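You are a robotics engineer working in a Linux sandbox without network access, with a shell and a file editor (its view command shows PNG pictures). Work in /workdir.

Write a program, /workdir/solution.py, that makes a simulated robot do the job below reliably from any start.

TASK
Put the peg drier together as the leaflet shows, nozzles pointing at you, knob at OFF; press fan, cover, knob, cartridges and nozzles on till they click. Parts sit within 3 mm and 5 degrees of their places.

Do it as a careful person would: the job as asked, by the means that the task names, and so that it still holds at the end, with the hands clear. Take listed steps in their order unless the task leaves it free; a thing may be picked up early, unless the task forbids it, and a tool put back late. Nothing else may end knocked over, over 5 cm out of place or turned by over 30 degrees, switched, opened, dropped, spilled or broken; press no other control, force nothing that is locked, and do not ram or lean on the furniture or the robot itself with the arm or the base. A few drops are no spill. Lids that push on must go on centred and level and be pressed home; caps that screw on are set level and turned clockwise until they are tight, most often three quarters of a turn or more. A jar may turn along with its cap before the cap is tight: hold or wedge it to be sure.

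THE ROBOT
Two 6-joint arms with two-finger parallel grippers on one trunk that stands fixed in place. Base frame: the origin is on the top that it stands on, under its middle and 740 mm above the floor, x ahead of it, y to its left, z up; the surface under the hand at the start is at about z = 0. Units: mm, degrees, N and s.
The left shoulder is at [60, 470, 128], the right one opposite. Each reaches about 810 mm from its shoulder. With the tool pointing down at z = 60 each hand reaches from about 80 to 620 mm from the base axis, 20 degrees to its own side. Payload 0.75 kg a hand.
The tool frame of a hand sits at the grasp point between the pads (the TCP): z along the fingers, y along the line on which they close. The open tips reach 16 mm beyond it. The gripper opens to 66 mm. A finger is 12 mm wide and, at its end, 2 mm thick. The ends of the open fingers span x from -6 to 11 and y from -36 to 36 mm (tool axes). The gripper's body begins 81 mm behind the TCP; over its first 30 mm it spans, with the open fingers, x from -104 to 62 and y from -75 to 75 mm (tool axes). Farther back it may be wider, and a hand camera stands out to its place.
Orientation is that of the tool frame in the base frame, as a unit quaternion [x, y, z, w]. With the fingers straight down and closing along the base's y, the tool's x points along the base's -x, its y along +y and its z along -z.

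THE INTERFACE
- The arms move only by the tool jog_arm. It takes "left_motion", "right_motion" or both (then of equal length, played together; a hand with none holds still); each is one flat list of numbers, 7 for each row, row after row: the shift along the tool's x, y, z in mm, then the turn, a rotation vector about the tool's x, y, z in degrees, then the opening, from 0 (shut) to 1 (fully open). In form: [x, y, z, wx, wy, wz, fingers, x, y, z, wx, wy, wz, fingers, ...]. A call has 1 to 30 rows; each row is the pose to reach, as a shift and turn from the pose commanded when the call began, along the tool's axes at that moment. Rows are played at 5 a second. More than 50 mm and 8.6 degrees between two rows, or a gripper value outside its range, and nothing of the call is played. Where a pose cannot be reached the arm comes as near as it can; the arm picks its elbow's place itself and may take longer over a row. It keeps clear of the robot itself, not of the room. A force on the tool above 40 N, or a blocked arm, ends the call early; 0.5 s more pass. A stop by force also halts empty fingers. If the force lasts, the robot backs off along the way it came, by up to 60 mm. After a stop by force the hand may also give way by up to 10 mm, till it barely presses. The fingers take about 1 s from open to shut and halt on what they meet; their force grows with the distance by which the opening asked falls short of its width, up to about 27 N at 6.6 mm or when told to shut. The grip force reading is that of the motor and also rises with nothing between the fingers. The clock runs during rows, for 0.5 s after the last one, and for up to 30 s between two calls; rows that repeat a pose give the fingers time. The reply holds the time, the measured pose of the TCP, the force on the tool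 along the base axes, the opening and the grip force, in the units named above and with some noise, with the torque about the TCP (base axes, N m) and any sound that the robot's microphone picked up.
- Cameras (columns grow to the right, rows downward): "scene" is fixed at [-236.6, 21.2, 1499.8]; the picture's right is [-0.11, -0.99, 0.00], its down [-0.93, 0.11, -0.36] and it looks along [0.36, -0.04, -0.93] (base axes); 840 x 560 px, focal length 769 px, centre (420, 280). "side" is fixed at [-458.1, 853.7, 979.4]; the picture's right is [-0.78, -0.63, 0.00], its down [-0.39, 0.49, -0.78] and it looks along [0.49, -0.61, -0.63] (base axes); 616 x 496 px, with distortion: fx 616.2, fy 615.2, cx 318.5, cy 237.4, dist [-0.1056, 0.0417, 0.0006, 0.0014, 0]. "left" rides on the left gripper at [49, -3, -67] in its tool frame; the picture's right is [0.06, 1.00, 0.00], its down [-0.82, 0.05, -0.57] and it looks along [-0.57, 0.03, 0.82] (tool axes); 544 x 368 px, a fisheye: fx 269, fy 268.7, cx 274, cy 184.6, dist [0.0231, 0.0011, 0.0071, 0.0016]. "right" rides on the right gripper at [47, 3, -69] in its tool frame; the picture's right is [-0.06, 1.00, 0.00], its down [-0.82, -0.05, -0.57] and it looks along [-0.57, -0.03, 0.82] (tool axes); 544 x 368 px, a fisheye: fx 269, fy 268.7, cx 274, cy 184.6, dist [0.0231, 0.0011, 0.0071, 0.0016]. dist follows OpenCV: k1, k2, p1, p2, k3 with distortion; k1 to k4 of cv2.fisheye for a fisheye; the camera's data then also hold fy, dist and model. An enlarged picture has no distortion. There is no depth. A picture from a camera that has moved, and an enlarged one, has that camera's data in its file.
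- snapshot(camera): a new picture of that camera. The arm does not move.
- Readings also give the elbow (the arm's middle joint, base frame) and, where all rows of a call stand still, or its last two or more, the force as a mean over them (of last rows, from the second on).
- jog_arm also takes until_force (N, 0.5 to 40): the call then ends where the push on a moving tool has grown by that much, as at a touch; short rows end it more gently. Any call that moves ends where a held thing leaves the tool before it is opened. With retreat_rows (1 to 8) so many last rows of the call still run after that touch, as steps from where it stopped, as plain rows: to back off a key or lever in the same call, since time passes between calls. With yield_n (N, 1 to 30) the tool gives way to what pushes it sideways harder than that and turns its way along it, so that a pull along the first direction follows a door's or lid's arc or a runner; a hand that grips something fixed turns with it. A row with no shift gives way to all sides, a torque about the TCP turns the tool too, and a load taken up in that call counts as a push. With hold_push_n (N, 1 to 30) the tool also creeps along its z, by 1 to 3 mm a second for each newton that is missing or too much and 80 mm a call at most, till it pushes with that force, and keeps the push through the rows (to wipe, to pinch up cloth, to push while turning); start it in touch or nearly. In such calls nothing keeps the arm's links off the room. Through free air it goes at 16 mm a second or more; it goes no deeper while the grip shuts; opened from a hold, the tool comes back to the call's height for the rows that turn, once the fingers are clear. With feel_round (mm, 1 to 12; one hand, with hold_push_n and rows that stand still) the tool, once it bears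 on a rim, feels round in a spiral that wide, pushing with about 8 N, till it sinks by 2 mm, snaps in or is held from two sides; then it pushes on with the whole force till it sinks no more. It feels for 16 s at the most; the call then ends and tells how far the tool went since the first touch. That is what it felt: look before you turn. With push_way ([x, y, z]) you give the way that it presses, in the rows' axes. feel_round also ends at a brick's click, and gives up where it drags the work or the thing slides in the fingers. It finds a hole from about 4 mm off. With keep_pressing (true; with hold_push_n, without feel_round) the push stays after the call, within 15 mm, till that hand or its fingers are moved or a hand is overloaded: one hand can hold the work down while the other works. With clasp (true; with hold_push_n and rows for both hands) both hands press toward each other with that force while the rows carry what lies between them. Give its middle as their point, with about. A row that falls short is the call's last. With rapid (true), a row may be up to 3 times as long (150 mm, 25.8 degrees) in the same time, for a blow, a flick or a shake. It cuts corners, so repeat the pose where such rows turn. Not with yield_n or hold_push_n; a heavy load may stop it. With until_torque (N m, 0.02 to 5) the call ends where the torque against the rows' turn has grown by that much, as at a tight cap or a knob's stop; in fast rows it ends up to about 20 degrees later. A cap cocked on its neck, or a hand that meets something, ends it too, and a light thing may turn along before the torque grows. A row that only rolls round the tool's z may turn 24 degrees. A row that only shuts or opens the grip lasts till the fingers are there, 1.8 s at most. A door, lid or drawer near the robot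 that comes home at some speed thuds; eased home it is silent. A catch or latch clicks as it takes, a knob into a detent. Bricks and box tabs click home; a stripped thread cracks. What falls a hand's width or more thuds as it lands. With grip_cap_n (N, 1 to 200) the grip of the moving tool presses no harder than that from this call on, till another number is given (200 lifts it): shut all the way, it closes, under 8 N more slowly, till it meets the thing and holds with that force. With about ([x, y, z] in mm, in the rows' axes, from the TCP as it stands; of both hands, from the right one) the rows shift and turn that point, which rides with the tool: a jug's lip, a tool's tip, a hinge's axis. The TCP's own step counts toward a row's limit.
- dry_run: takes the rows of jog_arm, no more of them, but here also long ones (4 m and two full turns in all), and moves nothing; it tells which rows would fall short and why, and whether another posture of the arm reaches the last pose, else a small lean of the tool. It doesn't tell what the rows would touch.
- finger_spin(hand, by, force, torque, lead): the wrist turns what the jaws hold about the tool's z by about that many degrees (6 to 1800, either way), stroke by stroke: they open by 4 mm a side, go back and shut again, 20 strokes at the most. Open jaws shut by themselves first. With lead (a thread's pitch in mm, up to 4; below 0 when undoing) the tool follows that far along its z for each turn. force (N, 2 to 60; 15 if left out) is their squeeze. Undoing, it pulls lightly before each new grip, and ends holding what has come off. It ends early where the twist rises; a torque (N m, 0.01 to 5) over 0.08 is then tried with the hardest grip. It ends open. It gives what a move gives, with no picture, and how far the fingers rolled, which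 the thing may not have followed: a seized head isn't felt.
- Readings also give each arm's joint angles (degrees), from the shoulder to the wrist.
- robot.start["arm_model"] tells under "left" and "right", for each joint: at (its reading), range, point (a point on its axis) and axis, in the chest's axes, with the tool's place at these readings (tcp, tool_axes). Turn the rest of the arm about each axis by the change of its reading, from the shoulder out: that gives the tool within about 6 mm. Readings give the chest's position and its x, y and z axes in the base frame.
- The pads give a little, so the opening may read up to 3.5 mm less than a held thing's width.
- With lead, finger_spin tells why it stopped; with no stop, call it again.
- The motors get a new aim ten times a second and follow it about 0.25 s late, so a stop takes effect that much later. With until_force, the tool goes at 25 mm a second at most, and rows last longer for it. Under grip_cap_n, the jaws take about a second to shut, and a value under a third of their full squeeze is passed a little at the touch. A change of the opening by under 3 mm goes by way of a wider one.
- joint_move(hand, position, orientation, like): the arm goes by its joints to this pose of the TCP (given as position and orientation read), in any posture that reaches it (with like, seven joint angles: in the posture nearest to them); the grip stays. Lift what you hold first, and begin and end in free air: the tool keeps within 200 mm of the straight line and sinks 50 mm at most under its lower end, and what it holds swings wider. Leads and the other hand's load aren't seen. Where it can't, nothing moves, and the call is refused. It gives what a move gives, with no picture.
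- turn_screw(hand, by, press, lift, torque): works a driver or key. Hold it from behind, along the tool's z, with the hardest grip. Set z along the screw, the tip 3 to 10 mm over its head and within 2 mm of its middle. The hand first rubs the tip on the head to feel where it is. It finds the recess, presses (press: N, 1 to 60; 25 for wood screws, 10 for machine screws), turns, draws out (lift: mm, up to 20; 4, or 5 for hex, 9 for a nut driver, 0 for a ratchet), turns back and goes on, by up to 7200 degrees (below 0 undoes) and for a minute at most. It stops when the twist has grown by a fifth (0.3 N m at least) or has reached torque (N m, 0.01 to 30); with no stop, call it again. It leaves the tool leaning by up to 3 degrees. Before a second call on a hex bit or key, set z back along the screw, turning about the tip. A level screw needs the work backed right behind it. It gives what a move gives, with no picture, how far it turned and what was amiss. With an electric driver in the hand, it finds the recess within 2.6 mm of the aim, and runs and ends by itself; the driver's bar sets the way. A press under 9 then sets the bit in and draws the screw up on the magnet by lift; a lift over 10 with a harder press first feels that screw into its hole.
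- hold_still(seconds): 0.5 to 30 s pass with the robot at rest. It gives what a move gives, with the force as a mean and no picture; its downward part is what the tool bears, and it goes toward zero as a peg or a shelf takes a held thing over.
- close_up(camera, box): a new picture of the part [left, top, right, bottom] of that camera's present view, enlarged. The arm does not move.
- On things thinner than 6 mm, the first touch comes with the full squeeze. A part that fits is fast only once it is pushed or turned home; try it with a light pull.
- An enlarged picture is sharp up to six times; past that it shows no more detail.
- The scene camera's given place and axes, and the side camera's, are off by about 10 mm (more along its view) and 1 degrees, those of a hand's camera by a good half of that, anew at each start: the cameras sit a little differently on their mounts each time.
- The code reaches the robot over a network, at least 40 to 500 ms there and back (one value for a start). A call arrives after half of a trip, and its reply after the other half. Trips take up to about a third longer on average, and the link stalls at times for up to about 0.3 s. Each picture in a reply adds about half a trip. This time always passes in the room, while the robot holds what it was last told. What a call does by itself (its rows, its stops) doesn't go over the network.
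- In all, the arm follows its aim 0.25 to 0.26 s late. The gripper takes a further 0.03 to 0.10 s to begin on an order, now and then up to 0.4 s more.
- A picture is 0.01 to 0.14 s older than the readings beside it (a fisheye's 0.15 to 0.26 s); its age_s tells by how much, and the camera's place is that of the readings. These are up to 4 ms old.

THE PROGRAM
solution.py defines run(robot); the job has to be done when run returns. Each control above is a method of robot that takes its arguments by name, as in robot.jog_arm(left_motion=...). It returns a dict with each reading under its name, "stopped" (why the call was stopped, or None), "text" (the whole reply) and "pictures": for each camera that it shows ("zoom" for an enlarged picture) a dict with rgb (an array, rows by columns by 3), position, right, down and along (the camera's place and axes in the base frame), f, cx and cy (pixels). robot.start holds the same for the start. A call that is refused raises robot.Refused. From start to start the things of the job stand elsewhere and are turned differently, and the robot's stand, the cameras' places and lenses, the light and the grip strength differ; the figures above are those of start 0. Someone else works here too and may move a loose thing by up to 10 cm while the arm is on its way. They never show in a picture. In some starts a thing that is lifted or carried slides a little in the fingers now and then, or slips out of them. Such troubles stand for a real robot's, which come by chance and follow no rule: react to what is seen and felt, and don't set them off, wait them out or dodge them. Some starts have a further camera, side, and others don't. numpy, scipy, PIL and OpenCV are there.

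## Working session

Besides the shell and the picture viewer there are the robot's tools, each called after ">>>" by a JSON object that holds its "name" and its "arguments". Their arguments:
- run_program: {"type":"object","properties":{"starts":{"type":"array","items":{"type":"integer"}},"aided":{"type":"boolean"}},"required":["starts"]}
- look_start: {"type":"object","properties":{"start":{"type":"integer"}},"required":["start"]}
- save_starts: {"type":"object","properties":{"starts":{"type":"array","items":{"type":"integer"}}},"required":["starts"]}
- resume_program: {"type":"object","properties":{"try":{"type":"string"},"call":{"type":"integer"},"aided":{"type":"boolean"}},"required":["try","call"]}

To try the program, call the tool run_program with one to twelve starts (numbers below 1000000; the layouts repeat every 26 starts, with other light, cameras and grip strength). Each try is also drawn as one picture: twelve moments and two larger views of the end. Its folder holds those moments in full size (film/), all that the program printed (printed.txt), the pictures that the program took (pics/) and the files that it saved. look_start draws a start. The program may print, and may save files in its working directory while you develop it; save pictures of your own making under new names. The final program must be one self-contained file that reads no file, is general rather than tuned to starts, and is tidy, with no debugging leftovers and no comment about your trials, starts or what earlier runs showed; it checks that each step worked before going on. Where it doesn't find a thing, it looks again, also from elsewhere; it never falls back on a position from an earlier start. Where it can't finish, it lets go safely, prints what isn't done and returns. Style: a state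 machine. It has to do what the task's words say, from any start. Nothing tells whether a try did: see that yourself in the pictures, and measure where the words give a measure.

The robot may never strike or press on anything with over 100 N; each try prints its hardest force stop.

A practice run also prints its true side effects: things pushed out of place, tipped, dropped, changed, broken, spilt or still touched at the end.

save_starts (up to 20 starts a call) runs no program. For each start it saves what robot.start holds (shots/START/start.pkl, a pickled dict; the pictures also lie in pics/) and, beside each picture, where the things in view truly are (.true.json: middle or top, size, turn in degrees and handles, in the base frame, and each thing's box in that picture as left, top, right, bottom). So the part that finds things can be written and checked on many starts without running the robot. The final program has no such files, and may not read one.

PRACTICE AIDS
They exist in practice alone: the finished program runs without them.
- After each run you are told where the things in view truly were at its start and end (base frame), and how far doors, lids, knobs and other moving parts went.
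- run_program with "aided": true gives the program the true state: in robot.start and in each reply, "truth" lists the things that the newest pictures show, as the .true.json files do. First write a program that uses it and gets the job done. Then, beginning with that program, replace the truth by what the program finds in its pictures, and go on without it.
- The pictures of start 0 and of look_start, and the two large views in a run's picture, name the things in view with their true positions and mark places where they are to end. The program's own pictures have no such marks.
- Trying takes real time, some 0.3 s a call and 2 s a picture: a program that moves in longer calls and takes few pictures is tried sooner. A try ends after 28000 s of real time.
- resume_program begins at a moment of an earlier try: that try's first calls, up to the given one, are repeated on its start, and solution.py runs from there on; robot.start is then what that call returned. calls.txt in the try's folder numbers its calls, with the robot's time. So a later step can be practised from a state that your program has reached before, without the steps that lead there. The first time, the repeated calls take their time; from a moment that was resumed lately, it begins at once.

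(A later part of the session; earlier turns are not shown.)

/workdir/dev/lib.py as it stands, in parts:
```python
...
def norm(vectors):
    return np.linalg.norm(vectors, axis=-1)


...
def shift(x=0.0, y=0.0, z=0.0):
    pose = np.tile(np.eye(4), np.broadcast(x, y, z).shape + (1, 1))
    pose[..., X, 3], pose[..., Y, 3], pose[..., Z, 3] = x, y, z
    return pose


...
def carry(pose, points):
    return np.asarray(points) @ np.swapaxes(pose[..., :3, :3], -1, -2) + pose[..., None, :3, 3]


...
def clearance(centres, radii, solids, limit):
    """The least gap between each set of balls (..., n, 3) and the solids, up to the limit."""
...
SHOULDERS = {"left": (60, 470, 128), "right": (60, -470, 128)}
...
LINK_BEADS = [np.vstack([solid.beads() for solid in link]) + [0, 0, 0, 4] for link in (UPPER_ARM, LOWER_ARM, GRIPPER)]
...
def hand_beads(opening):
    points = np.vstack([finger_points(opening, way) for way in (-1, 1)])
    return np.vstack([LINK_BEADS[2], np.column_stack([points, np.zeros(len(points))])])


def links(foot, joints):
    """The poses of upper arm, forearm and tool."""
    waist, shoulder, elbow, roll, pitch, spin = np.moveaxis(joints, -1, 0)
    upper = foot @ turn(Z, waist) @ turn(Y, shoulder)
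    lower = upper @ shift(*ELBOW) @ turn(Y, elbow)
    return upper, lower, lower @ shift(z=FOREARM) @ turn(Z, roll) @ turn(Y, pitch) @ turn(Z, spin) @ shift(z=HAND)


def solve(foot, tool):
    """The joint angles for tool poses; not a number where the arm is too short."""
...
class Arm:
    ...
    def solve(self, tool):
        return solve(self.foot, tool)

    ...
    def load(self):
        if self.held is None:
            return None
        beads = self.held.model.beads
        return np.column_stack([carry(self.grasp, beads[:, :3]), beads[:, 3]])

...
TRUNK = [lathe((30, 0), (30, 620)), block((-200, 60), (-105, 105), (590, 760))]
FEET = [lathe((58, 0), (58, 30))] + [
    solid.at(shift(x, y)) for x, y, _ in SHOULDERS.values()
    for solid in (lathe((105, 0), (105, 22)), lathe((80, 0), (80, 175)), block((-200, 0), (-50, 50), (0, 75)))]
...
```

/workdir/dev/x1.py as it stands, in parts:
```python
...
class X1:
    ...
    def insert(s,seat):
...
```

View /workdir/v/a.png

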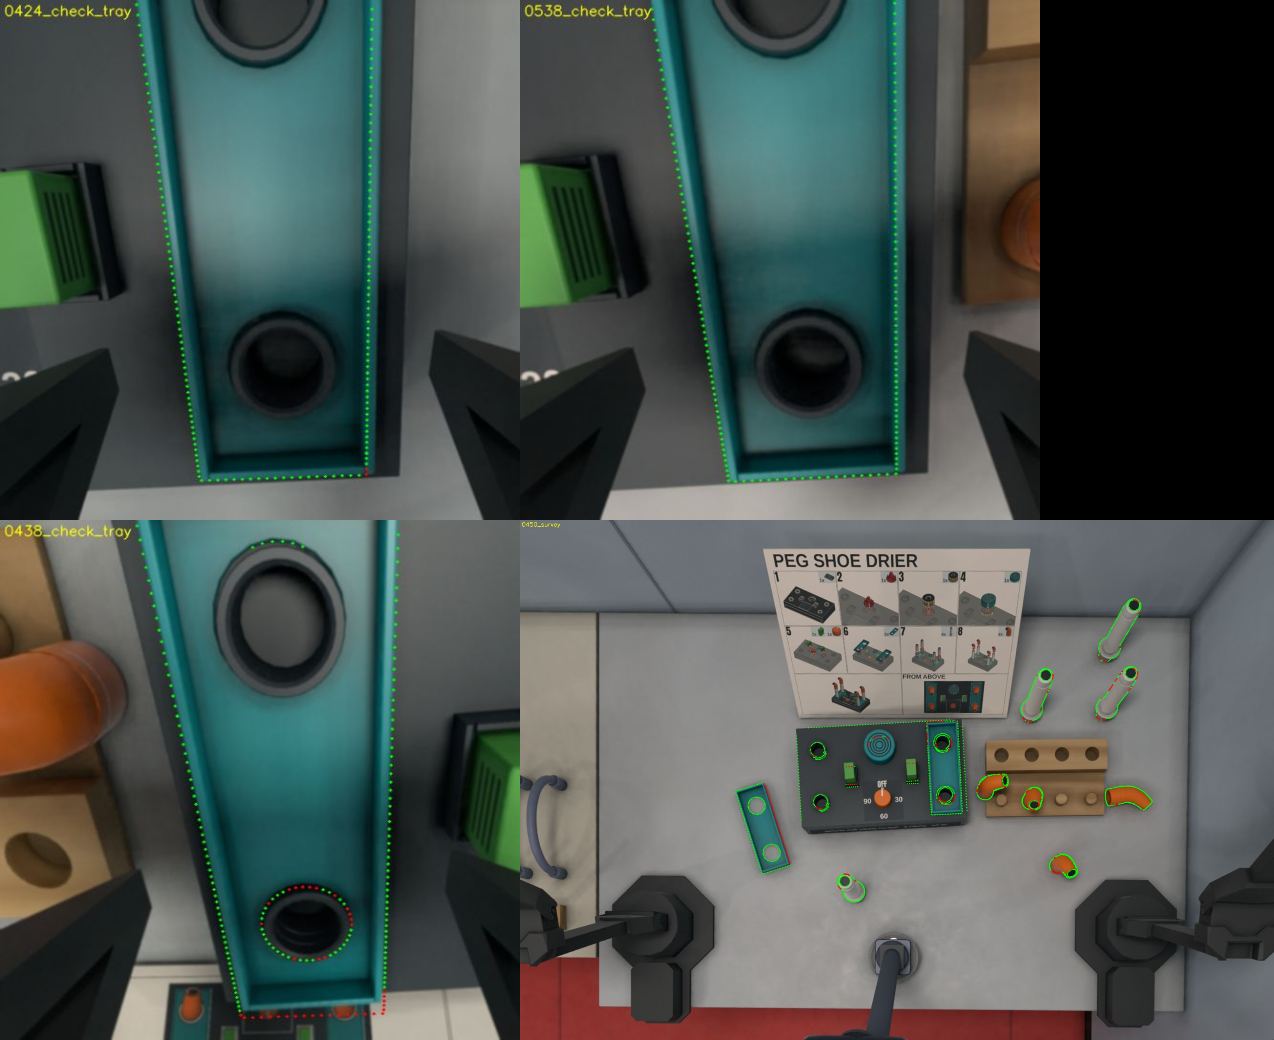

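```bash
cd /workdir; awk '/^APPROACH #7[89][0-9]/{p=1} /^PLAN #9[0-9][0-9]/{p=0} p' runs/023_start66/log.txt | grep -v "      ease" | cut -c1-260 | head -80; cat src/d_arm.py
```

```text
# ---------------------------------------------------------------- the arms

SHOULDERS = {"left": (60, 470, 128), "right": (60, -470, 128)}
ELBOW, FOREARM, HAND = (59.55, 0, 300), 300.0, 199.8
LOWEST = np.array([-110, -70, 20, -150, 10, -168.0])
HIGHEST = np.array([110, 66, 160, 150, 120, 168.0])
STOWED = np.array([0, -12, 38, 0, 30, 0.0])
FRICTION = np.array([0.11, 0.05, 0.1, 0.14, 0.19, 0.12])
FRICTION_PER_LOAD = np.array([0, 0.72, 0.5, 0, 0.3, 0])
LEAST_REVERSAL = np.array([0.06, 0.3, 0.3, 0.25, 0.25, 0.2])
STIFFNESS = np.array([1100, 6900, 5900, 1200, 1300, 1000.0])
FULL_OPENING = 66.0
PAD = 10.0
PAD_POINT = np.array([0, 0, PAD])

FINGER = np.array([[16, -2, 8, 0, 2], [-42, -24, 24, 5, 27], [-56, -29, 27, 7, 27], [-74, -21, 18, 7, 27.0]])
UPPER_ARM = [block((-25, 25), (-25, 25), (130, 315))]
LOWER_ARM = [block((-45, 45), (-48, 48), (-30, 100)), block((-28, 28), (-28, 28), (90, 180)),
             block((-45, 45), (-48, 48), (170, 330))]
GRIPPER = [block((-22, 28), (-76, 76), (-105, -72)), block((-40, 14), (-24, 24), (-135, -85)),
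           block((-118, -62), (-23, 23), (-138, -93)), block((-65, -40), (-15, 15), (-135, -110)),
           block((38, 64), (-16, 16), (-98, -72)), block((-35, 35), (-40, 40), (-220, -135))]
LINK_BEADS = [np.vstack([solid.beads() for solid in link]) + [0, 0, 0, 4] for link in (UPPER_ARM, LOWER_ARM, GRIPPER)]


def finger_points(opening, way):
    """Points on the surface of one finger; FINGER holds its sections as z, x from, x to, y from, y to."""
    heights = np.array([16, 10, 2, -8, -19, -30, -42, -56, -74])
    sections = np.array([np.interp(-heights, -FINGER[:, 0], column) for column in FINGER.T]).T
    return np.array([(x, way * (opening / 2 + y), z) for z, x0, x1, y0, y1 in sections
                     for x in (x0, (x0 + x1) / 2, x1) for y in (y0, y1)])


def hand_beads(opening):
    points = np.vstack([finger_points(opening, way) for way in (-1, 1)])
    return np.vstack([LINK_BEADS[2], np.column_stack([points, np.zeros(len(points))])])


def links(foot, joints):
    """The poses of upper arm, forearm and tool."""
    waist, shoulder, elbow, roll, pitch, spin = np.moveaxis(joints, -1, 0)
    upper = foot @ turn(Z, waist) @ turn(Y, shoulder)
    lower = upper @ shift(*ELBOW) @ turn(Y, elbow)
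    return upper, lower, lower @ shift(z=FOREARM) @ turn(Z, roll) @ turn(Y, pitch) @ turn(Z, spin) @ shift(z=HAND)


def solve(foot, tool):
    """The joint angles for tool poses; not a number where the arm is too short."""
    tool = inv(foot) @ tool
    x, y, z = np.moveaxis(place_of(tool) - HAND * tool[..., :3, Z], -1, 0)
    upper, crook, out = norm(np.array(ELBOW)), np.arctan2(ELBOW[X], ELBOW[Z]), np.hypot(x, y)
    cosine = (out ** 2 + z ** 2 - upper ** 2 - FOREARM ** 2) / (2 * upper * FOREARM)
    bend = np.arccos(np.where(np.abs(cosine) <= 1, cosine, np.nan))
    lean = np.arctan2(out, z) - np.arctan2(FOREARM * np.sin(bend), upper + FOREARM * np.cos(bend))
    waist, shoulder, elbow = np.degrees([np.arctan2(y, x), lean - crook, bend + crook])
    wrist = turn(Y, -shoulder - elbow) @ turn(Z, -waist) @ tool
    roll, spin = np.arctan2(wrist[..., Y, Z], wrist[..., X, Z]), np.arctan2(wrist[..., Z, Y], -wrist[..., Z, X])
    return np.stack([waist, shoulder, elbow, np.degrees(roll), tilt_of(wrist), np.degrees(spin)], -1)


def slack(joints):
    """How far the joints are from a limit, or the wrist from the waist's axis; negative if not allowed."""
    wrist_out = np.sin(np.radians(joints[..., 1] + 11)) + np.sin(np.radians(joints[..., 1] + joints[..., 2]))
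    room = np.minimum(np.minimum(joints - LOWEST, HIGHEST - joints).min(-1), 100 * (wrist_out - 0.3))
    return np.nan_to_num(room, nan=-99.0)


def sag_of(joints):
    """How far gravity pulls each joint past its command."""
    shoulder, elbow, roll, pitch = np.radians(joints[1:5])
    upper, lower = np.sin(shoulder + 0.2), np.sin(shoulder + elbow)
    hand = lower * np.cos(pitch) + np.cos(shoulder + elbow) * np.sin(pitch) * np.cos(roll)
    return np.array([0, 0.655 * upper + 0.635 * lower + 0.05 * hand, 0.52 * lower + 0.06 * hand, 0, 0.25 * hand, 0])


def sweep(turns):
    """About how far any point of the arm moves at the most when the joints turn by these angles."""
    return np.radians(np.abs(turns)) @ [500, 500, 400, 180, 200, 100]


def between(start, end, spacing):
    return np.linspace(start, end, 2 + int(sweep(end - start) / spacing))


class Setback(Exception):
    """A step did not work; the job looks again and plans anew."""


class Arm:
    """One arm with its gripper and camera.

    `reading`, `aim` and commands are in the robot's own terms; `joints` and `tool` are corrected by the
    calibration, which is `foot`, `offsets` and `mount`.
    """

    def __init__(self, robot, side):
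        self.robot, self.side = robot, side
        self.nominal = self.foot = shift(*SHOULDERS[side])
        self.offsets, self.mount = np.zeros(6), np.eye(4)
        self.held, self.grasp, self.grip = None, None, 1.0
        self.ways, self.bias, self.clicked = np.zeros(6), np.zeros(6), False
        self.note(robot.start)
        self.aim = self.reading
        self.lens = robot.start["pictures"][side]
        self.white, self.bracket = white_of(self.lens), inv(self.reading) @ camera_pose(self.lens)

    def note(self, reply):
        self.reading = shift(*reply[f"{self.side}_position"])
        self.reading[:3, :3] = Rotation.from_quat(reply[f"{self.side}_orientation"]).as_matrix()
        self.opening, self.angles = reply[f"{self.side}_opening"], reply[f"{self.side}_joint angles"]
        for sound in re.findall(r"\b(snap|click|pop)\b", reply["text"]):
            self.clicked = sound != "pop"

    def solve(self, tool):
        return solve(self.foot, tool)

    def tool_at(self, joints):
        return links(self.foot, joints)[2]

    @property
    def joints(self):
        return solve(self.nominal, self.reading) + self.offsets

    @property
    def command(self):
        return solve(self.nominal, self.aim) + self.offsets

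    @property
    def tool(self):
        return self.tool_at(self.joints)

    @property
    def camera(self):
        """The camera's pose in the tool frame."""
        return self.bracket @ self.mount

    @property
    def carried(self):
        """The held part, where it is now."""
        return Thing(self.held.model, self.tool @ self.grasp)

    def slopes(self, point):
        """How a point of the tool moves with each joint, in mm a degree."""
        places = carry(self.tool_at(self.joints + 0.01 * np.eye(7, 6)), [point])[:, 0]
        return (places[:6] - places[6]).T / 0.01

    def fingers(self):
        return [Solid(finger_points(self.opening, way)).at(self.tool) for way in (-1, 1)]

    def solids(self, joints=None):
        poses = links(self.foot, self.joints if joints is None else joints)
        fingers = [Solid(finger_points(self.opening, way)) for way in (-1, 1)]
        return [solid.at(pose) for link, pose in zip((UPPER_ARM, LOWER_ARM, GRIPPER + fingers), poses) for solid in link]

    def gaps(self, joints, solids, opening=None, load=None, limit=30):
        """The room round the arm in each of the postures, with the beads of a load given in the tool frame."""
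        hand = hand_beads(self.opening if opening is None else opening)
        beads = [*LINK_BEADS[:2], hand if load is None else np.vstack([hand, load])]
        centres = np.concatenate([carry(pose, b[:, :3]) for pose, b in zip(links(self.foot, joints), beads)], -2)
        return clearance(centres, np.concatenate([b[:, 3] for b in beads]), solids, limit)

    def load(self):
        if self.held is None:
            return None
        beads = self.held.model.beads
        return np.column_stack([carry(self.grasp, beads[:, :3]), beads[:, 3]])

    def pixels(self, points):
        """Where the hand's camera shows points that are given in the tool frame."""
        local = carry(inv(self.camera), points)
        angles = np.arctan2(norm(local[:, :2]), local[:, Z])[:, None]
        return unit(local[:, :2]) * angles * self.lens["f"] + [self.lens["cx"], self.lens["cy"]]

    def sees(self, points, solids):
        """Which points the hand's camera sees past the solids; both are given in the tool frame."""
        pixels, size = self.pixels(points), np.array(self.lens["rgb"].shape[1::-1])
        hidden = np.any([solid.hides(place_of(self.camera), points, 2) for solid in solids], 0)
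        return ((pixels > 15) & (pixels < size - 15)).all(1) & ~hidden

    def look(self, points):
        """An enlarged picture that holds the given points, taken once the arm has come to rest."""
        self.note(self.robot.hold_still(seconds=0.5))
        picture = close_up(self.robot, self.side, self.pixels(carry(inv(self.tool), points)))
        view = View.of(picture, self.tool @ self.camera, self.white)
        view.screens = self.fingers()
        return view

    def rows(self, commands):
        """The rows of a call that commands these postures."""
        poses = links(self.nominal, np.asarray(commands) - self.offsets)[2]
        return poses, np.column_stack([motion_of(inv(self.aim) @ poses), np.full(len(poses), self.grip)])

    def jog(self, commands):
        jog_together({self: commands})

    def take_aim(self, command):
        """Gives a command outright; jogs count from the commanded pose, which the readings do not tell."""
        aim = links(self.nominal, command - self.offsets)[2]
        turned = Rotation.from_matrix(aim[:3, :3]).as_quat().tolist()
        with suppress(self.robot.Refused):
            self.note(self.robot.joint_move(hand=self.side, position=place_of(aim).tolist(), orientation=turned,
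                                            like=self.angles))
            self.aim, self.bias = aim, np.zeros(6)

    def settle(self):
        """Takes back any push, leaving the tool where it is."""
        self.bias = np.zeros(6)
        self.take_aim(self.command_for(self.joints, 0))

    def command_for(self, joints, ways, torques=0.0):
        """The command that takes the joints to a posture along these ways, against gravity, friction and torques."""
        load = torques / STIFFNESS - sag_of(joints)
        return joints + self.bias + load + ways * (FRICTION + FRICTION_PER_LOAD * np.abs(load))

    def learn(self, before):
        """Corrects the commands' bias by what the joints did in a move through free air."""
        surplus = self.command - self.command_for(self.joints, self.ways)
        telling = ((self.joints - before) * self.ways > 0.2) | (surplus * self.ways > 0)
        self.bias += 0.7 * telling * surplus.clip(-0.7, 0.7)

    def play(self, commands):
        """Plays commanded postures, adding rows where a step is too long for one."""
        rows = [self.command]
        for end in commands:
            tools = self.tool_at(np.linspace(rows[-1], end, 11))
            steps = 10 * motion_of(inv(tools[:-1]) @ tools[1:])
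            count = 1 + int(max(norm(steps[:, :3]).max() / 47, norm(steps[:, 3:]).max() / 8.2))
            rows += list(np.linspace(rows[-1], end, count + 1)[1:])
        rows = np.array(rows[1:])
        while len(rows):
            count = np.sum(np.maximum.accumulate(norm(self.rows(rows[:30])[1][:, 3:6])) < 165)
            self.jog(rows[:count])
            rows = rows[count:]

    def follow(self, path):
        """Takes the joints through the postures in free air."""
        commands, before = [], self.joints
        for last, joints in zip([before, *path], path):
            self.ways = np.where(np.abs(joints - last) > 0.1, np.sign(joints - last), self.ways)
            commands += [self.command_for(joints, self.ways)]
        self.play(commands)
        self.learn(before)
        if norm(motion_of(inv(self.tool_at(path[-1])) @ self.tool) * [1, 1, 1, 3, 3, 3]) > 45:
            raise Setback(f"the {self.side} arm did not get where it was sent")

    def line(self, goal, step=15.0):
        """Moves the tool straight to the goal, by `step` mm a row."""
        start = self.tool
        motion = motion_of(inv(start) @ goal)
        count = 1 + int(max(norm(motion[:3]), 4 * norm(motion[3:])) / step)
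        path = self.solve(start @ pose_of(motion * np.linspace(0, 1, count + 1)[1:, None]))
        if slack(path).min() < -4:
            raise Setback(f"the {self.side} arm cannot follow a line")
        self.follow(path)

    def reachable(self, tool):
        """The posture for a pose of the tool that is close by."""
        joints = self.solve(tool)
        if not np.abs(joints - self.joints).max() < 45:
            raise Setback(f"the {self.side} arm cannot reach its aim")
        return joints

    def glide(self, command, point, step):
        """Changes the command evenly, by `step` mm a row at a point of the tool."""
        count = 1 + int(norm(self.slopes(point) @ (command - self.command)) / step)
        self.play(np.linspace(self.command, command, count + 1)[1:])

    def ease(self, goal, point):
        """A short move in free air that puts a point of the tool in its place, sparing the joints small reversals."""
        joints, slopes = self.joints, self.slopes(point)
        steps = self.reachable(goal) - joints
        idle = np.abs(steps) < np.where(np.sign(steps) == self.ways, 0.03, LEAST_REVERSAL)
        missing, free = slopes @ (steps * idle), slopes * ~idle
        steps = steps * ~idle + np.linalg.solve(free.T @ free + np.eye(6), free.T @ missing)
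        self.ways = np.where(idle, self.ways, np.sign(steps))
        self.glide(np.where(idle, self.command, self.command_for(joints + steps, self.ways)), point, 6)
        self.learn(joints)

    def miss(self, goal, point):
        """How far a point of the tool is from where it would be at the goal."""
        return (carry(self.tool, [point]) - carry(goal, [point]))[0]

    def home_in(self, goal, point, way, tolerance):
        """Nears the goal along the way in ever shorter steps, till a point of the tool is on the line to it."""
        for distance in (11, 7, 5, 3.5, 2.5):
            self.ease(shift(*-distance * way) @ goal, point)
            if distance <= 7 and norm(np.cross(self.miss(goal, point), way)) < tolerance:
                break

    def lower(self, depth):
        """Shifts the command straight down."""
        self.glide(self.reachable(shift(z=-depth) @ self.tool_at(self.command)), np.zeros(3), 2.5)

    def press(self, goal, point, force):
        """Commands what it takes to bear straight down at a point of the tool, with the tool at the goal."""
        torques = -force * np.degrees(self.slopes(point)[Z])
        loaded = np.abs(torques) > 30 * abs(force)
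        self.ways = np.where(loaded, np.sign(torques), self.ways)
        self.glide(self.command_for(self.reachable(goal), loaded * self.ways, torques), point, 3)

    def drag(self, goal, force):
        """The commands that take the tool to a goal close by while the pads bear with a force."""
        joints = self.reachable(goal)
        self.ways = np.where(np.abs(joints - self.joints) > 0.1, np.sign(joints - self.joints), 0)
        command = self.command_for(joints, self.ways, np.degrees(force @ self.slopes(PAD_POINT)))
        return np.linspace(self.command, command, 4)[1:]

    def route(self, goal, solids):
        """The shortest way to a posture, over a few in between; it may be narrow only near its ends."""
        start, load = self.joints, self.load()
        ends = np.array([start, goal])
        end_gaps = self.gaps(ends, solids, load=load) - 2
        lifts = [end - [0, lift, 0, 0, 0, 0] for end in (start, goal) for lift in (8, 18, 35)]
        random = np.random.default_rng(0)
        for count, widening, room in ((0, 0.15, 22), (40, 0.15, 22), (120, 0.07, 16), (160, 0.03, 10), (200, 0, 6)):
            shares = random.uniform(-0.25, 1.25, size=(count, 6)).clip(0, 1)
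            shares[::3] = random.integers(2, size=(len(shares[::3]), 1))
            strays = random.normal(size=(count, 6)) * [15, 15, 20, 15, 20, 15] - [0, 15, 10, 0, 0, 0]
            mixes = start + shares * (goal - start) + strays * random.uniform(0.3, 1.1, size=(count, 1))
            stops = np.vstack([lifts, mixes])
            stops = np.vstack([start, goal, stops[(self.gaps(stops, solids, load=load) > 10) & (slack(stops) > 0)]])
            lengths, checked = norm((stops[:, None] - stops) * [1, 1, 1, 0.5, 0.5, 0.3]) + 10, set()
            for _ in range(200):
                total, before = dijkstra(lengths, indices=0, return_predecessors=True)
                if np.isinf(total[1]):
                    break
                order = [1]
                while order[0] != 0:
                    order.insert(0, before[order[0]])
                for a, b in set(zip(order, order[1:])) - checked:
                    way = between(stops[a], stops[b], 20)
                    need = (end_gaps + widening * sweep(way[:, None] - ends)).min(1).clip(None, room)
                    if (self.gaps(way, solids, load=load) < need).any():
                        lengths[a, b] = lengths[b, a] = 0
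                        break
                    checked.add((a, b))
                else:
                    return stops[order]
        raise Setback(f"no clear way for the {self.side} arm")

    def travel(self, goal, solids):
        """Moves to a posture by a clear way, starting and stopping gently."""
        if slack(goal) < -4:
            raise Setback(f"the {self.side} arm cannot reach its aim")
        stops = self.route(goal, solids)
        dense = np.vstack([between(a, b, 8) for a, b in zip(stops, stops[1:])])
        poses = self.tool_at(dense)
        steps = motion_of(inv(poses[:-1]) @ poses[1:])
        paces = np.maximum(norm(steps[:, :3]) / 36, norm(steps[:, 3:]) / 7)
        clock = np.append(0, np.maximum(paces, np.abs(np.diff(dense, axis=0)).max(1) / 9).cumsum())
        count = int(clock[-1]) + 3
        speeds = np.minimum(1, np.minimum(np.arange(1, count + 1), np.arange(count, 0, -1)) / 3)
        times = speeds.cumsum() / speeds.sum() * clock[-1]
        self.bias = np.zeros(6)
        self.follow(np.array([np.interp(times, clock, column) for column in dense.T]).T)
        if np.abs(self.bias).max() > 0.45:
            self.take_aim(self.command)

    def back_off(self, solids):
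        """Draws the hand out of a tight place, straight up or along the fingers."""
        options = np.array([shift(z=50) @ self.tool] + ([] if self.held else [self.tool @ shift(z=-50)]))
        options = options[slack(self.solve(options)) > -4]
        if len(options) and self.gaps(self.joints[None], solids, load=self.load())[0] < 12:
            self.line(options[self.gaps(self.solve(options), solids, load=self.load()).argmax()], 8)

        self.grip = float(np.clip(opening / FULL_OPENING, 0, 1))
        self.jog([self.command] * 2)


def jog_together(commands):
    """Plays commanded postures for one arm, or as many for each of both, in one call."""
    plans = {arm: arm.rows(postures) for arm, postures in commands.items()}
    motions = {f"{arm.side}_motion": rows.ravel().round(3).tolist() for arm, (_, rows) in plans.items()}
    reply = next(iter(plans)).robot.jog_arm(**motions)
    for arm, (poses, _) in plans.items():
        arm.note(reply)
        arm.aim, arm.bias = (arm.reading, np.zeros(6)) if reply["stopped"] else (poses[-1], arm.bias)
    if reply["stopped"]:
        raise Setback(reply["stopped"])
    if "out of reach" in reply["text"]:
        raise Setback("a pose was out of reach")


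def close_up(robot, camera, pixels):
    """An enlarged picture of the part of a camera's view that holds the given pixels."""
    size = np.array(robot.start["pictures"][camera]["rgb"].shape[1::-1])
    low, high = pixels.min(0).clip(0, size - 60), pixels.max(0).clip(60, size)
    spare = np.maximum(60 - (high - low), 0) / 2
    box = np.append(low - spare, high + spare).round().astype(int).tolist()
    return robot.close_up(camera=camera, box=box)["pictures"]["zoom"]


def scene_view(robot, scale=0.8):
    """Enlarged pictures of the table from the scene camera, joined into one that looks straight down."""
    wide = robot.start["pictures"]["scene"]
    camera = View.of(wide, camera_pose(wide), white_of(wide))
    space = block((-130, 780), (-680, 640), (0, 170)).corners
    ground = np.array([camera.eye + (corner - camera.eye) * camera.eye[Z] / (camera.eye - corner)[Z] for corner in space])
    left, far, size = ground[:, Y].max(), ground[:, X].max(), (np.ptp(ground, axis=0)[[Y, X]] / scale).astype(int)
    grid = np.mgrid[:size[1], :size[0]].astype(np.float32) * scale
    spots = camera.pixels(np.dstack([far - grid[0], left - grid[1], 0 * grid[0]]))
    pixels = camera.pixels(space).clip(0, camera.size)
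    zoom = np.clip(camera.depths(np.array([300, 0, 0])) / camera.f / scale, 1.5, 3.5)
    counts = np.ceil(np.ptp(pixels, axis=0) / camera.size * zoom - 0.2).astype(int)
    cuts = [np.linspace(low, high, count + 1) for low, high, count in zip(pixels.min(0), pixels.max(0), counts)]
    rgb = sample(wide["rgb"], spots) * 0
    for (x0, x1), (y0, y1) in product(*(zip(cut, cut[1:]) for cut in cuts)):
        inside = cv2.inRange(spots, (x0 - 0.5, y0 - 0.5), (x1 - 0.5, y1 - 0.5)) > 0
        if inside.mean() > 0.002:
            tile = close_up(robot, "scene", np.array([(x0 - 3, y0 - 3), (x1 + 3, y1 + 3)]))
            within = (spots[inside] - camera.centre) * tile["f"] / camera.f + [tile["cx"] - 0.5, tile["cy"] - 0.5]
            full = np.zeros_like(spots)
            full[inside] = within
            rgb[inside] = sample(tile["rgb"], full)[inside]
    picture = {"rgb": rgb, "known": rgb.any(2, keepdims=True), "f": camera.eye[Z] / scale,
               "cx": (left - camera.eye[Y]) / scale + 0.5, "cy": (far - camera.eye[X]) / scale + 0.5}
    return View.of(picture, shift(*camera.eye) @ turn(Z, -90) @ turn(X, 180), white_of(wide))
```

```bash
cd /workdir; n=$(grep -n "out of reach" runs/023_start66/log.txt | head -1 | cut -d: -f1); sed -n "$((n-14)),$((n+62))p" runs/023_start66/log.txt | grep -v "      ease" | cut -c1-250; grep -h "out of reach" runs/023_start66/texts.txt | cut -c1-420 | head -3
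```

```text
PRESS #807 t=1136
CHECK #807 t=1136
      press(3,) #808 miss [0.09 0.07 0.02] rot [ 0.25 -0.01  0.06] F [-0. -2.  7.]
    fit 0812_check_nozzle a=0.81 [-0.36  0.76 -0.98  0.38 -0.57  4.97]
    fit 0812_check_nozzle a=0.39 [ 0.64  0.39  1.04 -1.93 -1.47  5.26]
    truth-goal [-1.65  0.36  0.1 ] yaw 0.7 tilt 1
PLAN #812 t=1142
  == right nozzle [ 178. -398.   43.] tilt 0 lean -25 head 225.0 cost 4.4 table [440.   0.   0.] cpu 1.1
APPROACH #813 t=1149
    fit 0816_sight_nozzle a=0.93 [-1.33 -0.31  0.55 -0.18 -0.28  0.42]
    fit 0816_sight_nozzle a=0.93 [ 0.09  1.41  0.55 -0.17 -0.29  0.44]
PICK #816 t=1156
   ! right hand out of reach, approached as far as the arm can: row 1 (row 1: the arm would meet the robot's body; short by 5.0 mm and 0.0 degrees)
  SETBACK a pose was out of reach #820
    opening 48.8
RECOVER #820 t=1162
SURVEY #823 t=1165
    missing [] base [197.34 -26.06  62.  ] -98.7
    truth-goal [-1.34  0.06  0.  ] yaw -0.3 tilt 0
SEARCH #833 t=1172
PLAN #833 t=1172
  == right nozzle [ 177. -398.   43.] tilt 0 lean -25 head 105.0 cost 6.5 table [440.   0.   0.] cpu 1.0
APPROACH #833 t=1172
    fit 0837_sight_nozzle a=0.95 [ 0.82 -0.94  0.07  0.22  0.41 -2.08]
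    fit 0837_sight_nozzle a=0.95 [-0.59  0.01  0.07  0.24  0.4   5.88]
PICK #837 t=1184
   ! right hand out of reach, approached as far as the arm can: row 5 (row 5: the arm would meet the robot's body; short by 8.0 mm and 0.0 degrees)
  SETBACK a pose was out of reach #838
    opening 48.8
RECOVER #838 t=1186
SURVEY #841 t=1190
    missing [] base [197.34 -26.06  62.  ] -98.7
    truth-goal [-1.34  0.06  0.  ] yaw -0.3 tilt 0
SEARCH #851 t=1197
PLAN #851 t=1197
  == right nozzle [ 178. -399.   43.] tilt 0 lean 25 head 45.0 cost 6.3 table [440.   0.   0.] cpu 1.0
APPROACH #851 t=1197
    fit 0855_sight_nozzle a=0.96 [-0.61  0.6   0.77 -0.08 -0.34  0.37]
    fit 0855_sight_nozzle a=0.96 [ 0.7   0.41  0.76 -0.08 -0.34  0.37]
PICK #855 t=1211
   ! right hand out of reach, approached as far as the arm can: row 1 (row 1: the arm would meet the robot's body; short by 3.0 mm and 0.0 degrees)
  SETBACK a pose was out of reach #858
    opening 48.8
RECOVER #858 t=1215
SURVEY #861 t=1218
    missing [] base [197.34 -26.06  62.  ] -98.7
    truth-goal [-1.34  0.06  0.  ] yaw -0.3 tilt 0
SEARCH #872 t=1226
PLAN #872 t=1226
  == right nozzle [ 177. -399.   44.] tilt 0 lean 35 head 285.0 cost 8.9 table [395.  45.   0.] cpu 1.1
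APPROACH #872 t=1226
    fit 0875_sight_nozzle a=0.97 [ 0.14 -0.62 -0.14 -0.02 -0.16  0.25]
    fit 0875_sight_nozzle a=0.97 [ 0.94  0.43 -0.14 -0.02 -0.16  0.25]
PICK #875 t=1238
   ! right hand out of reach, approached as far as the arm can: row 5 (row 5: the arm would meet the robot's body; short by 4.0 mm and 0.0 degrees)
  SETBACK a pose was out of reach #876
    opening 48.8
RECOVER #876 t=1240
SURVEY #879 t=1244
    missing [] base [197.34 -26.06  62.  ] -98.7
    truth-goal [-1.34  0.06  0.  ] yaw -0.3 tilt 0
SEARCH #890 t=1251
PLAN #890 t=1251
  == right nozzle [ 177. -399.   44.] tilt 0 lean 48 head 0.0 cost 9.2 table [395.  45.   0.] cpu 1.1
APPROACH #890 t=1251
    fit 0894_sight_nozzle a=0.94 [ 0.38  0.86  0.45 -0.18  0.06  0.82]
    fit 0894_sight_nozzle a=0.94 [ 0.38  0.85  0.44 -0.17  0.03 -7.13]
PICK #894 t=1264
time_s: 1161.5 | right hand out of reach, approached as far as the arm can: row 1 (row 1: the arm would meet the robot's body; short by 5.0 mm and 0.0 degrees)
time_s: 1186.5 | right hand out of reach, approached as far as the arm can: row 5 (row 5: the arm would meet the robot's body; short by 8.0 mm and 0.0 degrees)
time_s: 1214.7 | right hand out of reach, approached as far as the arm can: row 1 (row 1: the arm would meet the robot's body; short by 3.0 mm and 0.0 degrees)
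```

```bash
cd /workdir; export OMP_NUM_THREADS=1; cat dev/calls.py; python - <<'E'
import sys; sys.path.insert(0,'dev')
import numpy as np, glob, pickle
from lib import *
import calls
np.set_printoptions(linewidth=200,suppress=True,precision=1)
def gap(side,pos,quat,opening):
    T=shift(*pos); T[:3,:3]=Rotation.from_quat(quat).as_matrix()
    foot=shift(*SHOULDERS[side]); q=solve(foot,T)
    beads=[*LINK_BEADS[:2],hand_beads(opening)]
    out=[]
    for pose,b in zip(links(foot,q),beads):
        out.append([clearance(carry(pose,b[:,:3])[None],b[:,3],S,100)[0] for S in (FEET[1:],TRUNK)])
    return q,np.array(out),T
for d in sorted(glob.glob('runs/02[23]_*')):
    rows=calls.load(d[5:])
    best=[]
    for r in (rows.values() if isinstance(rows,dict) else rows):
        if 'left_position' not in r['reply']: continue
        for side in SHOULDERS:
            if r['name']=='jog_arm' and side+'_motion' in r['args']:
                pos=np.array(r['reply'][side+'_position'])
                if 'out of reach' in r['extra'] or norm((pos-SHOULDERS[side])[:2])<190:
                    q,g,T=gap(side,pos,r['reply'][side+'_orientation'],r['reply'][side+'_opening'])
                    if 'out of reach' in r['extra']: print(d,r['n'],side,pos,q,g[1:].T.ravel(),r['extra'][60:170])
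                    else: best.append((g[2,0],r['n'],pos,q))
    if best:
        b=min(best,key=lambda x:x[0]); print('   ok',d,round(b[0],1),*b[1:])
E
```

```text
"""load calls.pkl: adds per arm q (reading joints), c (commanded joints after the call), q0/c0 (before), tool (corrected)"""
import pickle,sys; sys.path.insert(0,'/workdir/dev')
from lib import *
np.set_printoptions(linewidth=200,suppress=True,precision=2)
def load(run):
    rows=[]; f=open(f'/workdir/runs/{run}/calls.pkl','rb')
    while True:
        try: rows.append(pickle.load(f))
        except Exception: break
    last={}
    for r in rows:
        for s,a in r['arms'].items():
            nom=shift(*SHOULDERS[s]); rep=r['reply']
            if f'{s}_position' in rep:
                P=shift(*rep[f'{s}_position']); P[:3,:3]=Rotation.from_quat(rep[f'{s}_orientation']).as_matrix(); a['q']=solve(nom,P)
                a['F']=np.array(rep[f'{s}_ft_force']); a['T']=np.array(rep[f'{s}_ft_torque'])
            else: a['q']=last.get(s,np.zeros(6))
            a['q0']=last.get(s,a['q']); last[s]=a['q']; a['c0']=a['c']=solve(nom,a['aim']); a['rows']=None
            m=r['args'].get(f'{s}_motion')
            if m is not None:
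                a['rows']=solve(nom,a['aim']@pose_of(np.reshape(m,(-1,7))[:,:6])); a['c']=a['rows'][-1]
            a['tool']=links(a['cal'][2],a['q']+a['cal'][0])[2]
    return rows
   ok runs/022_start10 41.6 187 [208.3 382.8  76.1] [-30.5 -17.9 140.4  -0.   70.6  -1.1]
   ok runs/022_start17 11.4 509 [ 235.1 -450.1   59. ] [  4.5 -25.1 148.7   2.1  56.5 -86.3]
runs/022_start18 1057 right [ 77.2 108.9  48.5] [  80.6   30.2  102.2  105.8   23.8 -126.7] [100.  100.   54.5  -6.9] as the arm can: row 2 (row 2: the arm would meet the robot's body; short by 3.0 mm and 0.0 degrees)
   ok runs/022_start18 19.3 819 [ 192.7 -373.2  128.3] [  28.2  -29.9  137.9    6.6   79.3 -127.6]
   ok runs/022_start20 11.4 556 [ 184.7 -401.6   38.6] [ 37.7 -19.6 150.8  -7.3  60.8 -11.5]
   ok runs/022_start23 21.6 247 [ 172.4 -364.1   36.5] [ 52.1 -17.3 149.4  -7.9  59.2 -27.1]
   ok runs/022_start24 9.8 261 [ 48.2 335.4  67.3] [-94.1 -23.  146.8  -0.7  71.1 -16.1]
   ok runs/022_start4 17.7 1449 [ 199.2 -468.7   30.4] [  5.8  -8.7 145.8  -4.   66.2  -4.2]
   ok runs/022_start5 19.3 297 [ 227.9 -439.8   81.3] [  9.1 -29.9 147.    1.1  62.5  10.5]
   ok runs/022_start7 12.1 275 [ 186.  -400.    79.9] [ 24.  -26.3 145.8   3.8  71.6  14.6]
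   ok runs/022_start9 14.8 843 [ 237.8 -466.7  128.2] [ -10.6  -31.9  139.2   10.8   74.2 -102.4]
   ok runs/023_start52 55.9 83 [236.5 454.4  79.1] [ -1.5   0.9 128.1  -3.2  88.1  -0.9]
   ok runs/023_start55 34.3 74 [152.1 344.2  33.3] [-56.5   4.7 135.3   2.2  77.3   1.4]
   ok runs/023_start57 20.9 93 [199.1 463.9  29.9] [ -5.   -8.3 145.6   1.9  66.3  -4.9]
   ok runs/023_start58 22.2 87 [ 47.6 318.7  78.1] [-91.4 -22.  143.4  -2.6  72.3  -3.8]
   ok runs/023_start59 16.6 350 [ 187.  -399.5   81.8] [ 24.3 -24.4 144.4   3.6  73.2  14.6]
runs/023_start66 820 right [ 173.5 -375.8   57.4] [ 58.6 -13.9 144.8 -14.6  71.7 156.7] [ 57.6  12.7 100.  100. ] as the arm can: row 1 (row 1: the arm would meet the robot's body; short by 5.0 mm and 0.0 degrees)
runs/023_start66 838 right [ 191.4 -408.2   81.4] [   5.8  -19.7  143.6   14.3   76.7 -147.6] [ 51.2  19.3 100.  100. ] as the arm can: row 5 (row 5: the arm would meet the robot's body; short by 8.0 mm and 0.0 degrees)
runs/023_start66 858 right [ 174.1 -375.9   60.1] [ 57.7 -14.3 144.4 -14.   72.4 -22.8] [ 59.9  22.3 100.  100. ] as the arm can: row 1 (row 1: the arm would meet the robot's body; short by 3.0 mm and 0.0 degrees)
runs/023_start66 876 right [ 196.2 -414.1   73.6] [ -0.6 -10.7 141.1  16.9  80.   24.2] [ 59.3  32.7 100.  100. ] as the arm can: row 5 (row 5: the arm would meet the robot's body; short by 4.0 mm and 0.0 degrees)
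   ok runs/023_start66 11.2 84 [113.1 351.2  31.6] [-64.5  -8.2 146.   -1.   68.2  -0.1]
   ok runs/023_start74 20.1 641 [ 189.2 -356.   129.5] [  31.6  -29.1  137.2    8.7   78.3 -120. ]
   ok runs/023_start77 31.8 504 [239.8 456.7  80.2] [ -7.2 -28.3 146.3   3.1  60.7  22.3]
```

```bash
cd /workdir; n=$(grep -n "out of reach" runs/023_start66/log.txt | head -1 | cut -d: -f1); sed -n "$((n-70)),$((n-12))p" runs/023_start66/log.txt | grep -v "      ease" | cut -c1-200
```

```text
    fit 0732_fit_held_nozzle a=0.84 [-0.58 -0.07  0.49 -0.02 -0.19  1.08]
      touch(0) #734-739 [3.17 2.87 1.57 0.87 0.57 0.47] off [-1.85  0.47] [0.2  1.43] F [ 1.  1. 10.]
      press(3,) #740 miss [0.04 0.09 0.01] rot [-0.04 -0.16  0.01] F [3. 4. 6.]
    fit 0744_sight_nozzle a=0.98 [-0.28 -0.18  0.56  0.02 -0.22  0.32]
    fit 0744_sight_nozzle a=0.98 [-0.28 -0.18  0.56  0.02 -0.22  0.32]
    truth-goal [-2.    1.57  0.37] yaw 1.0 tilt 0
PLAN #744 t=1049
  == left nozzle [410. -33.  43.] tilt 0 lean -25 head 90.0 cost -1.8 seat [-120.   50.  125.] cpu 0.5
APPROACH #746 t=1057
    fit 0749_sight_nozzle a=0.93 [-0.16  0.8   1.03 -0.09 -0.23 -0.4 ]
    fit 0749_sight_nozzle a=0.93 [-0.16  0.8   1.03 -0.09 -0.23 -0.4 ]
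PICK #749 t=1065
    opening 32.1
LINE_UP #756 t=1075
    peek [  5.48 -34.57   0.  ] shown 1.00 q3 67
    fit 0759_fit_held_nozzle a=0.97 [-0.28 -0.32  0.95  0.41 -0.05 -0.45]
    fit 0761_measure_seat_tube a=0.97 [ 0.84  1.18  0.27  0.02 -0.18  0.  ]
ENTER #762 t=1083
      touch(18) #765-773 [23.76 22.57 21.37 21.19 18.68 16.26 14.98 13.56 12.78] off [-0.19  0.01] [-0.79  0.46] F [  4. -13.   5.]
PRESS #773 t=1093
      press(5,) #778 miss [-0.66  1.72  2.72] rot [ 0.41 -0.32 -0.11] h 5.3 off [-1.08  1.99] F [-2.  7.  2.]
      press(10,) #779 miss [-0.52  1.26  3.19] rot [ 0.33 -0.2   0.02] h 5.0 off [-1.45  2.48] F [ 1. -0.  7.]
   ! heard: snap
      press(15,) #780 miss [-1.91  2.65 -0.02] rot [0.02 0.54 0.07] h 1.5 off [-3.03  4.13] F [ 1. -4. 12.]
CHECK #780 t=1101
      press(3,) #781 miss [-0.1  0.3 -0.1] rot [-0.  0. -0.] F [ 2. -4.  6.]
    fit 0785_check_nozzle a=0.78 [-0.54  0.4  -2.11 -1.05  3.41 -4.2 ]
    fit 0785_check_nozzle a=0.46 [-1.28 -0.3   0.85 -2.89  3.6  -2.58]
    truth-goal [-1.65  0.36  0.1 ] yaw -0.3 tilt 2
CORRECT #785 t=1108
      press(3,) #794 miss [ 0.01  1.6  -0.23] rot [ 0.2   0.23 -0.09] F [-2.  9.  1.]
PRESS #794 t=1119
CHECK #794 t=1119
      press(3,) #795 miss [ 0.36 -0.1  -0.1 ] rot [-0.01 -0.11 -0.  ] F [ 1. -1.  6.]
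    fit 0799_check_nozzle a=0.88 [-0.4  -0.78  0.2  -0.43  2.01  3.64]
    fit 0799_check_nozzle a=0.47 [-0.26  1.12 -0.77 -2.24  1.04 -8.25]
    truth-goal [-1.65 -0.64  0.1 ] yaw 4.7 tilt 2
CORRECT #799 t=1125
      press(3,) #807 miss [ 1.33 -1.1   0.  ] rot [-0.25 -0.25 -0.53] F [  2. -10.  10.]
PRESS #807 t=1136
CHECK #807 t=1136
      press(3,) #808 miss [0.09 0.07 0.02] rot [ 0.25 -0.01  0.06] F [-0. -2.  7.]
```

```bash
cd /workdir; export OMP_NUM_THREADS=1; cat > dev/chk.py <<'E'
"""check fits vs truth yaw for nozzle/knob"""
import sys,re,glob,numpy as np
kind=sys.argv[1]; rows=[]
for d in sorted(sum((glob.glob(f'/workdir/runs/{r}_start*') for r in sys.argv[2:]),[])):
    L=open(d+'/log.txt').read().split('\n'); k=0; fits=[]
    for i,l in enumerate(L):
        if l.startswith('PLAN'): k=0
        if l.startswith('CHECK'): k+=1; fits=[]
        m=re.match(r'\s+fit (\d+)_check_%s a=(\S+) \[(.*)\]'%kind,l)
        if m: fits.append((float(m[2]),[float(x) for x in m[3].split()],m[1]))
        if 'truth-goal' in l and fits:
            a,v,n=max(fits); y=float(l.split('yaw')[1].split()[0]); t=float(l.split('tilt')[1])
            rows.append((d.split('/')[-1],n,k,a,v[5],y,np.hypot(v[3],v[4]),t,L[i+1].split()[0])); fits=[]
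e=np.array([r[4]-r[5] for r in rows]); a=np.array([r[3] for r in rows]); k=np.array([r[2] for r in rows]); y=np.array([r[5] for r in rows])
for lo,hi in((0,.8),(.8,.85),(.85,.9),(.9,.95),(.95,1.1)):
    s=(a>=lo)&(a<hi)&(k<3); print(lo,hi,s.sum(),'meas err rms',np.sqrt((e[s]**2).mean()).round(2) if s.any() else '', 'max',np.abs(e[s]).max().round(1) if s.any() else '')
print('first-check truth rms',np.sqrt((y[k==1]**2).mean()).round(2),'max',np.abs(y[k==1]).max(),'n',(k==1).sum())
fin=np.array([r[8]=='PLAN' for r in rows]); print('final truth rms',np.sqrt((y[fin]**2).mean()).round(2),np.sort(np.abs(y[fin]))[-6:])
for r in rows:
    if r[2]>1 or r[8]!='PLAN' or abs(r[5])>2.4 or abs(r[4]-r[5])>2: print(r[0],r[1],'k',r[2],'a',r[3],'meas',r[4],'truth',r[5],'tilt %.1f/%.0f'%r[6:8],r[8])
E
python dev/chk.py nozzle 022 023; python dev/chk.py knob 022 023
```

```text
0 0.8 1 meas err rms 3.9 max 3.9
0.8 0.85 0 meas err rms  max 
0.85 0.9 9 meas err rms 0.91 max 1.7
0.9 0.95 16 meas err rms 0.99 max 2.0
0.95 1.1 44 meas err rms 0.71 max 1.6
first-check truth rms 1.39 max 5.4 n 57
final truth rms 0.92 [1.7 2.  2.  2.2 2.3 2.4]
022_start10 0929 k 1 a 1.0 meas 2.59 truth 3.1 tilt 2.2/2 CORRECT
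022_start10 0942 k 2 a 1.0 meas 0.36 truth 1.1 tilt 2.4/2 PLAN
022_start23 1060 k 1 a 0.97 meas 4.74 truth 3.9 tilt 1.2/1 CORRECT
022_start23 1073 k 2 a 0.98 meas 0.1 truth -0.1 tilt 1.0/1 PLAN
022_start24 1094 k 1 a 0.97 meas 2.98 truth 3.8 tilt 2.3/1 CORRECT
022_start24 1107 k 2 a 0.98 meas 0.22 truth 0.8 tilt 2.0/1 PLAN
023_start54 1009 k 1 a 0.95 meas 3.57 truth 3.4 tilt 2.5/1 CORRECT
023_start54 1022 k 2 a 0.97 meas 4.13 truth 3.4 tilt 2.7/2 CORRECT
023_start54 1035 k 3 a 0.97 meas 3.36 truth 2.4 tilt 4.5/4 PLAN
023_start58 1851 k 1 a 0.9 meas 2.67 truth 0.7 tilt 2.7/2 CORRECT
023_start58 1866 k 2 a 0.93 meas -0.58 truth -2.3 tilt 2.1/1 PLAN
023_start66 0785 k 1 a 0.78 meas -4.2 truth -0.3 tilt 3.6/2 CORRECT
023_start66 0799 k 2 a 0.88 meas 3.64 truth 4.7 tilt 2.1/2 CORRECT
023_start66 0812 k 3 a 0.81 meas 4.97 truth 0.7 tilt 0.7/1 PLAN
023_start77 0933 k 1 a 0.97 meas -4.1 truth -5.4 tilt 1.8/2 CORRECT
023_start77 0946 k 2 a 0.93 meas 0.54 truth -0.4 tilt 2.0/2 PLAN
0 0.8 0 meas err rms  max 
0.8 0.85 0 meas err rms  max 
0.85 0.9 0 meas err rms  max 
0.9 0.95 0 meas err rms  max 
0.95 1.1 20 meas err rms 0.66 max 1.5
first-check truth rms 1.03 max 1.8 n 20
final truth rms 1.03 [1.4 1.4 1.5 1.6 1.7 1.8]
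```

```bash
cd /workdir; ls runs/023_start54 | head -20; ls dev; tail -5 runs/023_start54/printed.txt | cut -c1-600; n=$(grep -n "1009_check" runs/023_start54/log.txt | head -1 | cut -d: -f1); sed -n "$((n-22)),$((n+22))p" runs/023_start54/log.txt | grep -v "      ease" | cut -c1-200
```

```text
calls.pkl
calls.txt
film
film.png
fits
log.txt
pics
printed.txt
solution.py
texts.txt
__pycache__
brief.py
cal.pkl
calls.py
camdiff.py
chk.py
dbg.py
ed.py
fake.py
filt.py
fitstat.py
harness.py
id1.py
id2.py
id3.py
id4.py
id5.py
id6.py
id7.py
id8.py
id9.py
jumps.py
k0.py
laterr.py
laterr2.py
lib.py
m1.py
m2.py
m3.py
m4.py
m5.py
m6.py
m7.py
m8.py
m9.py
noz.py
noz2.py
nozba.py
nozp.npy
ov.py
p1.py
p2.py
p3.py
p4.py
pecks.py
plan_test.py
resid.py
sh.py
src_ctx6
src_ctx7
sv.py
t1.pkl
t1.py
t10.py
t11.py
t12.py
t13.py
t2.py
t3.py
t4.py
t5.py
t6.py
t7.py
t8.py
t9.py
tb.py
v0.py
worlds
x1.py
x2.py
x3.py
x4.py
x5.py
The drier is put together. calls 1038 t=1563 cpu=97 setbacks 0
    opening 32.0
LINE_UP #979 t=1476
    peek [-22.03  27.2    0.  ] shown 1.00 q3 68
    fit 0983_fit_held_nozzle a=0.83 [-2.16  0.03  2.22  1.1  -0.15 -1.92]
    fit 0985_measure_seat_tube a=0.79 [-1.83  0.67 -0.04 -0.31 -1.    0.  ]
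ENTER #986 t=1492
      touch(18) #992-998 [19.28 18.38 17.58 16.08 13.37 13.18 12.24] off [-0.12 -0.37] [-0.82 -0.52] F [6. 6. 4.]
PRESS #998 t=1504
      press(5,) #1003 miss [-0.65 -1.01  0.42] rot [0.22 0.14 0.35] h 2.1 off [-1.51 -1.7 ] F [-6. -5.  2.]
   ! heard: snap
      press(5,) #1004 miss [-0.31 -0.47  3.21] rot [0.13 0.01 0.35] h 1.8 off [-1.47 -1.58] F [2. 1. 9.]
CHECK #1004 t=1510
      press(3,) #1005 miss [-0.57 -0.42 -0.1 ] rot [ 0.02 -0.11 -0.  ] F [-6. -6. -0.]
    fit 1009_check_nozzle a=0.95 [ 1.83 -0.73  1.49 -2.36 -0.8   3.57]
    fit 1009_check_nozzle a=0.49 [ 0.99  2.41 -0.35  1.51 -2.53  2.78]
    truth-goal [0.57 0.41 1.35] yaw 3.4 tilt 1
CORRECT #1009 t=1517
      press(3,) #1017 miss [-0.39 -0.17 -0.1 ] rot [ 0.03 -0.18 -0.53] F [-3. -3.  0.]
PRESS #1017 t=1529
CHECK #1017 t=1529
      press(3,) #1018 miss [ 0.  -0.  -0.1] rot [-0. -0. -0.] F [2. 1. 6.]
    fit 1022_check_nozzle a=0.97 [ 2.22 -1.23  1.11 -2.54  0.96  4.13]
    fit 1022_check_nozzle a=0.51 [ 0.58  1.47 -0.49 -1.31 -1.3   4.25]
    truth-goal [ 1.57 -1.59  1.35] yaw 3.4 tilt 2
CORRECT #1022 t=1535
      press(3,) #1030 miss [-0.07 -0.13 -0.18] rot [-0.09 -0.12 -0.34] F [ 0. -0.  6.]
PRESS #1030 t=1546
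CHECK #1030 t=1546
```

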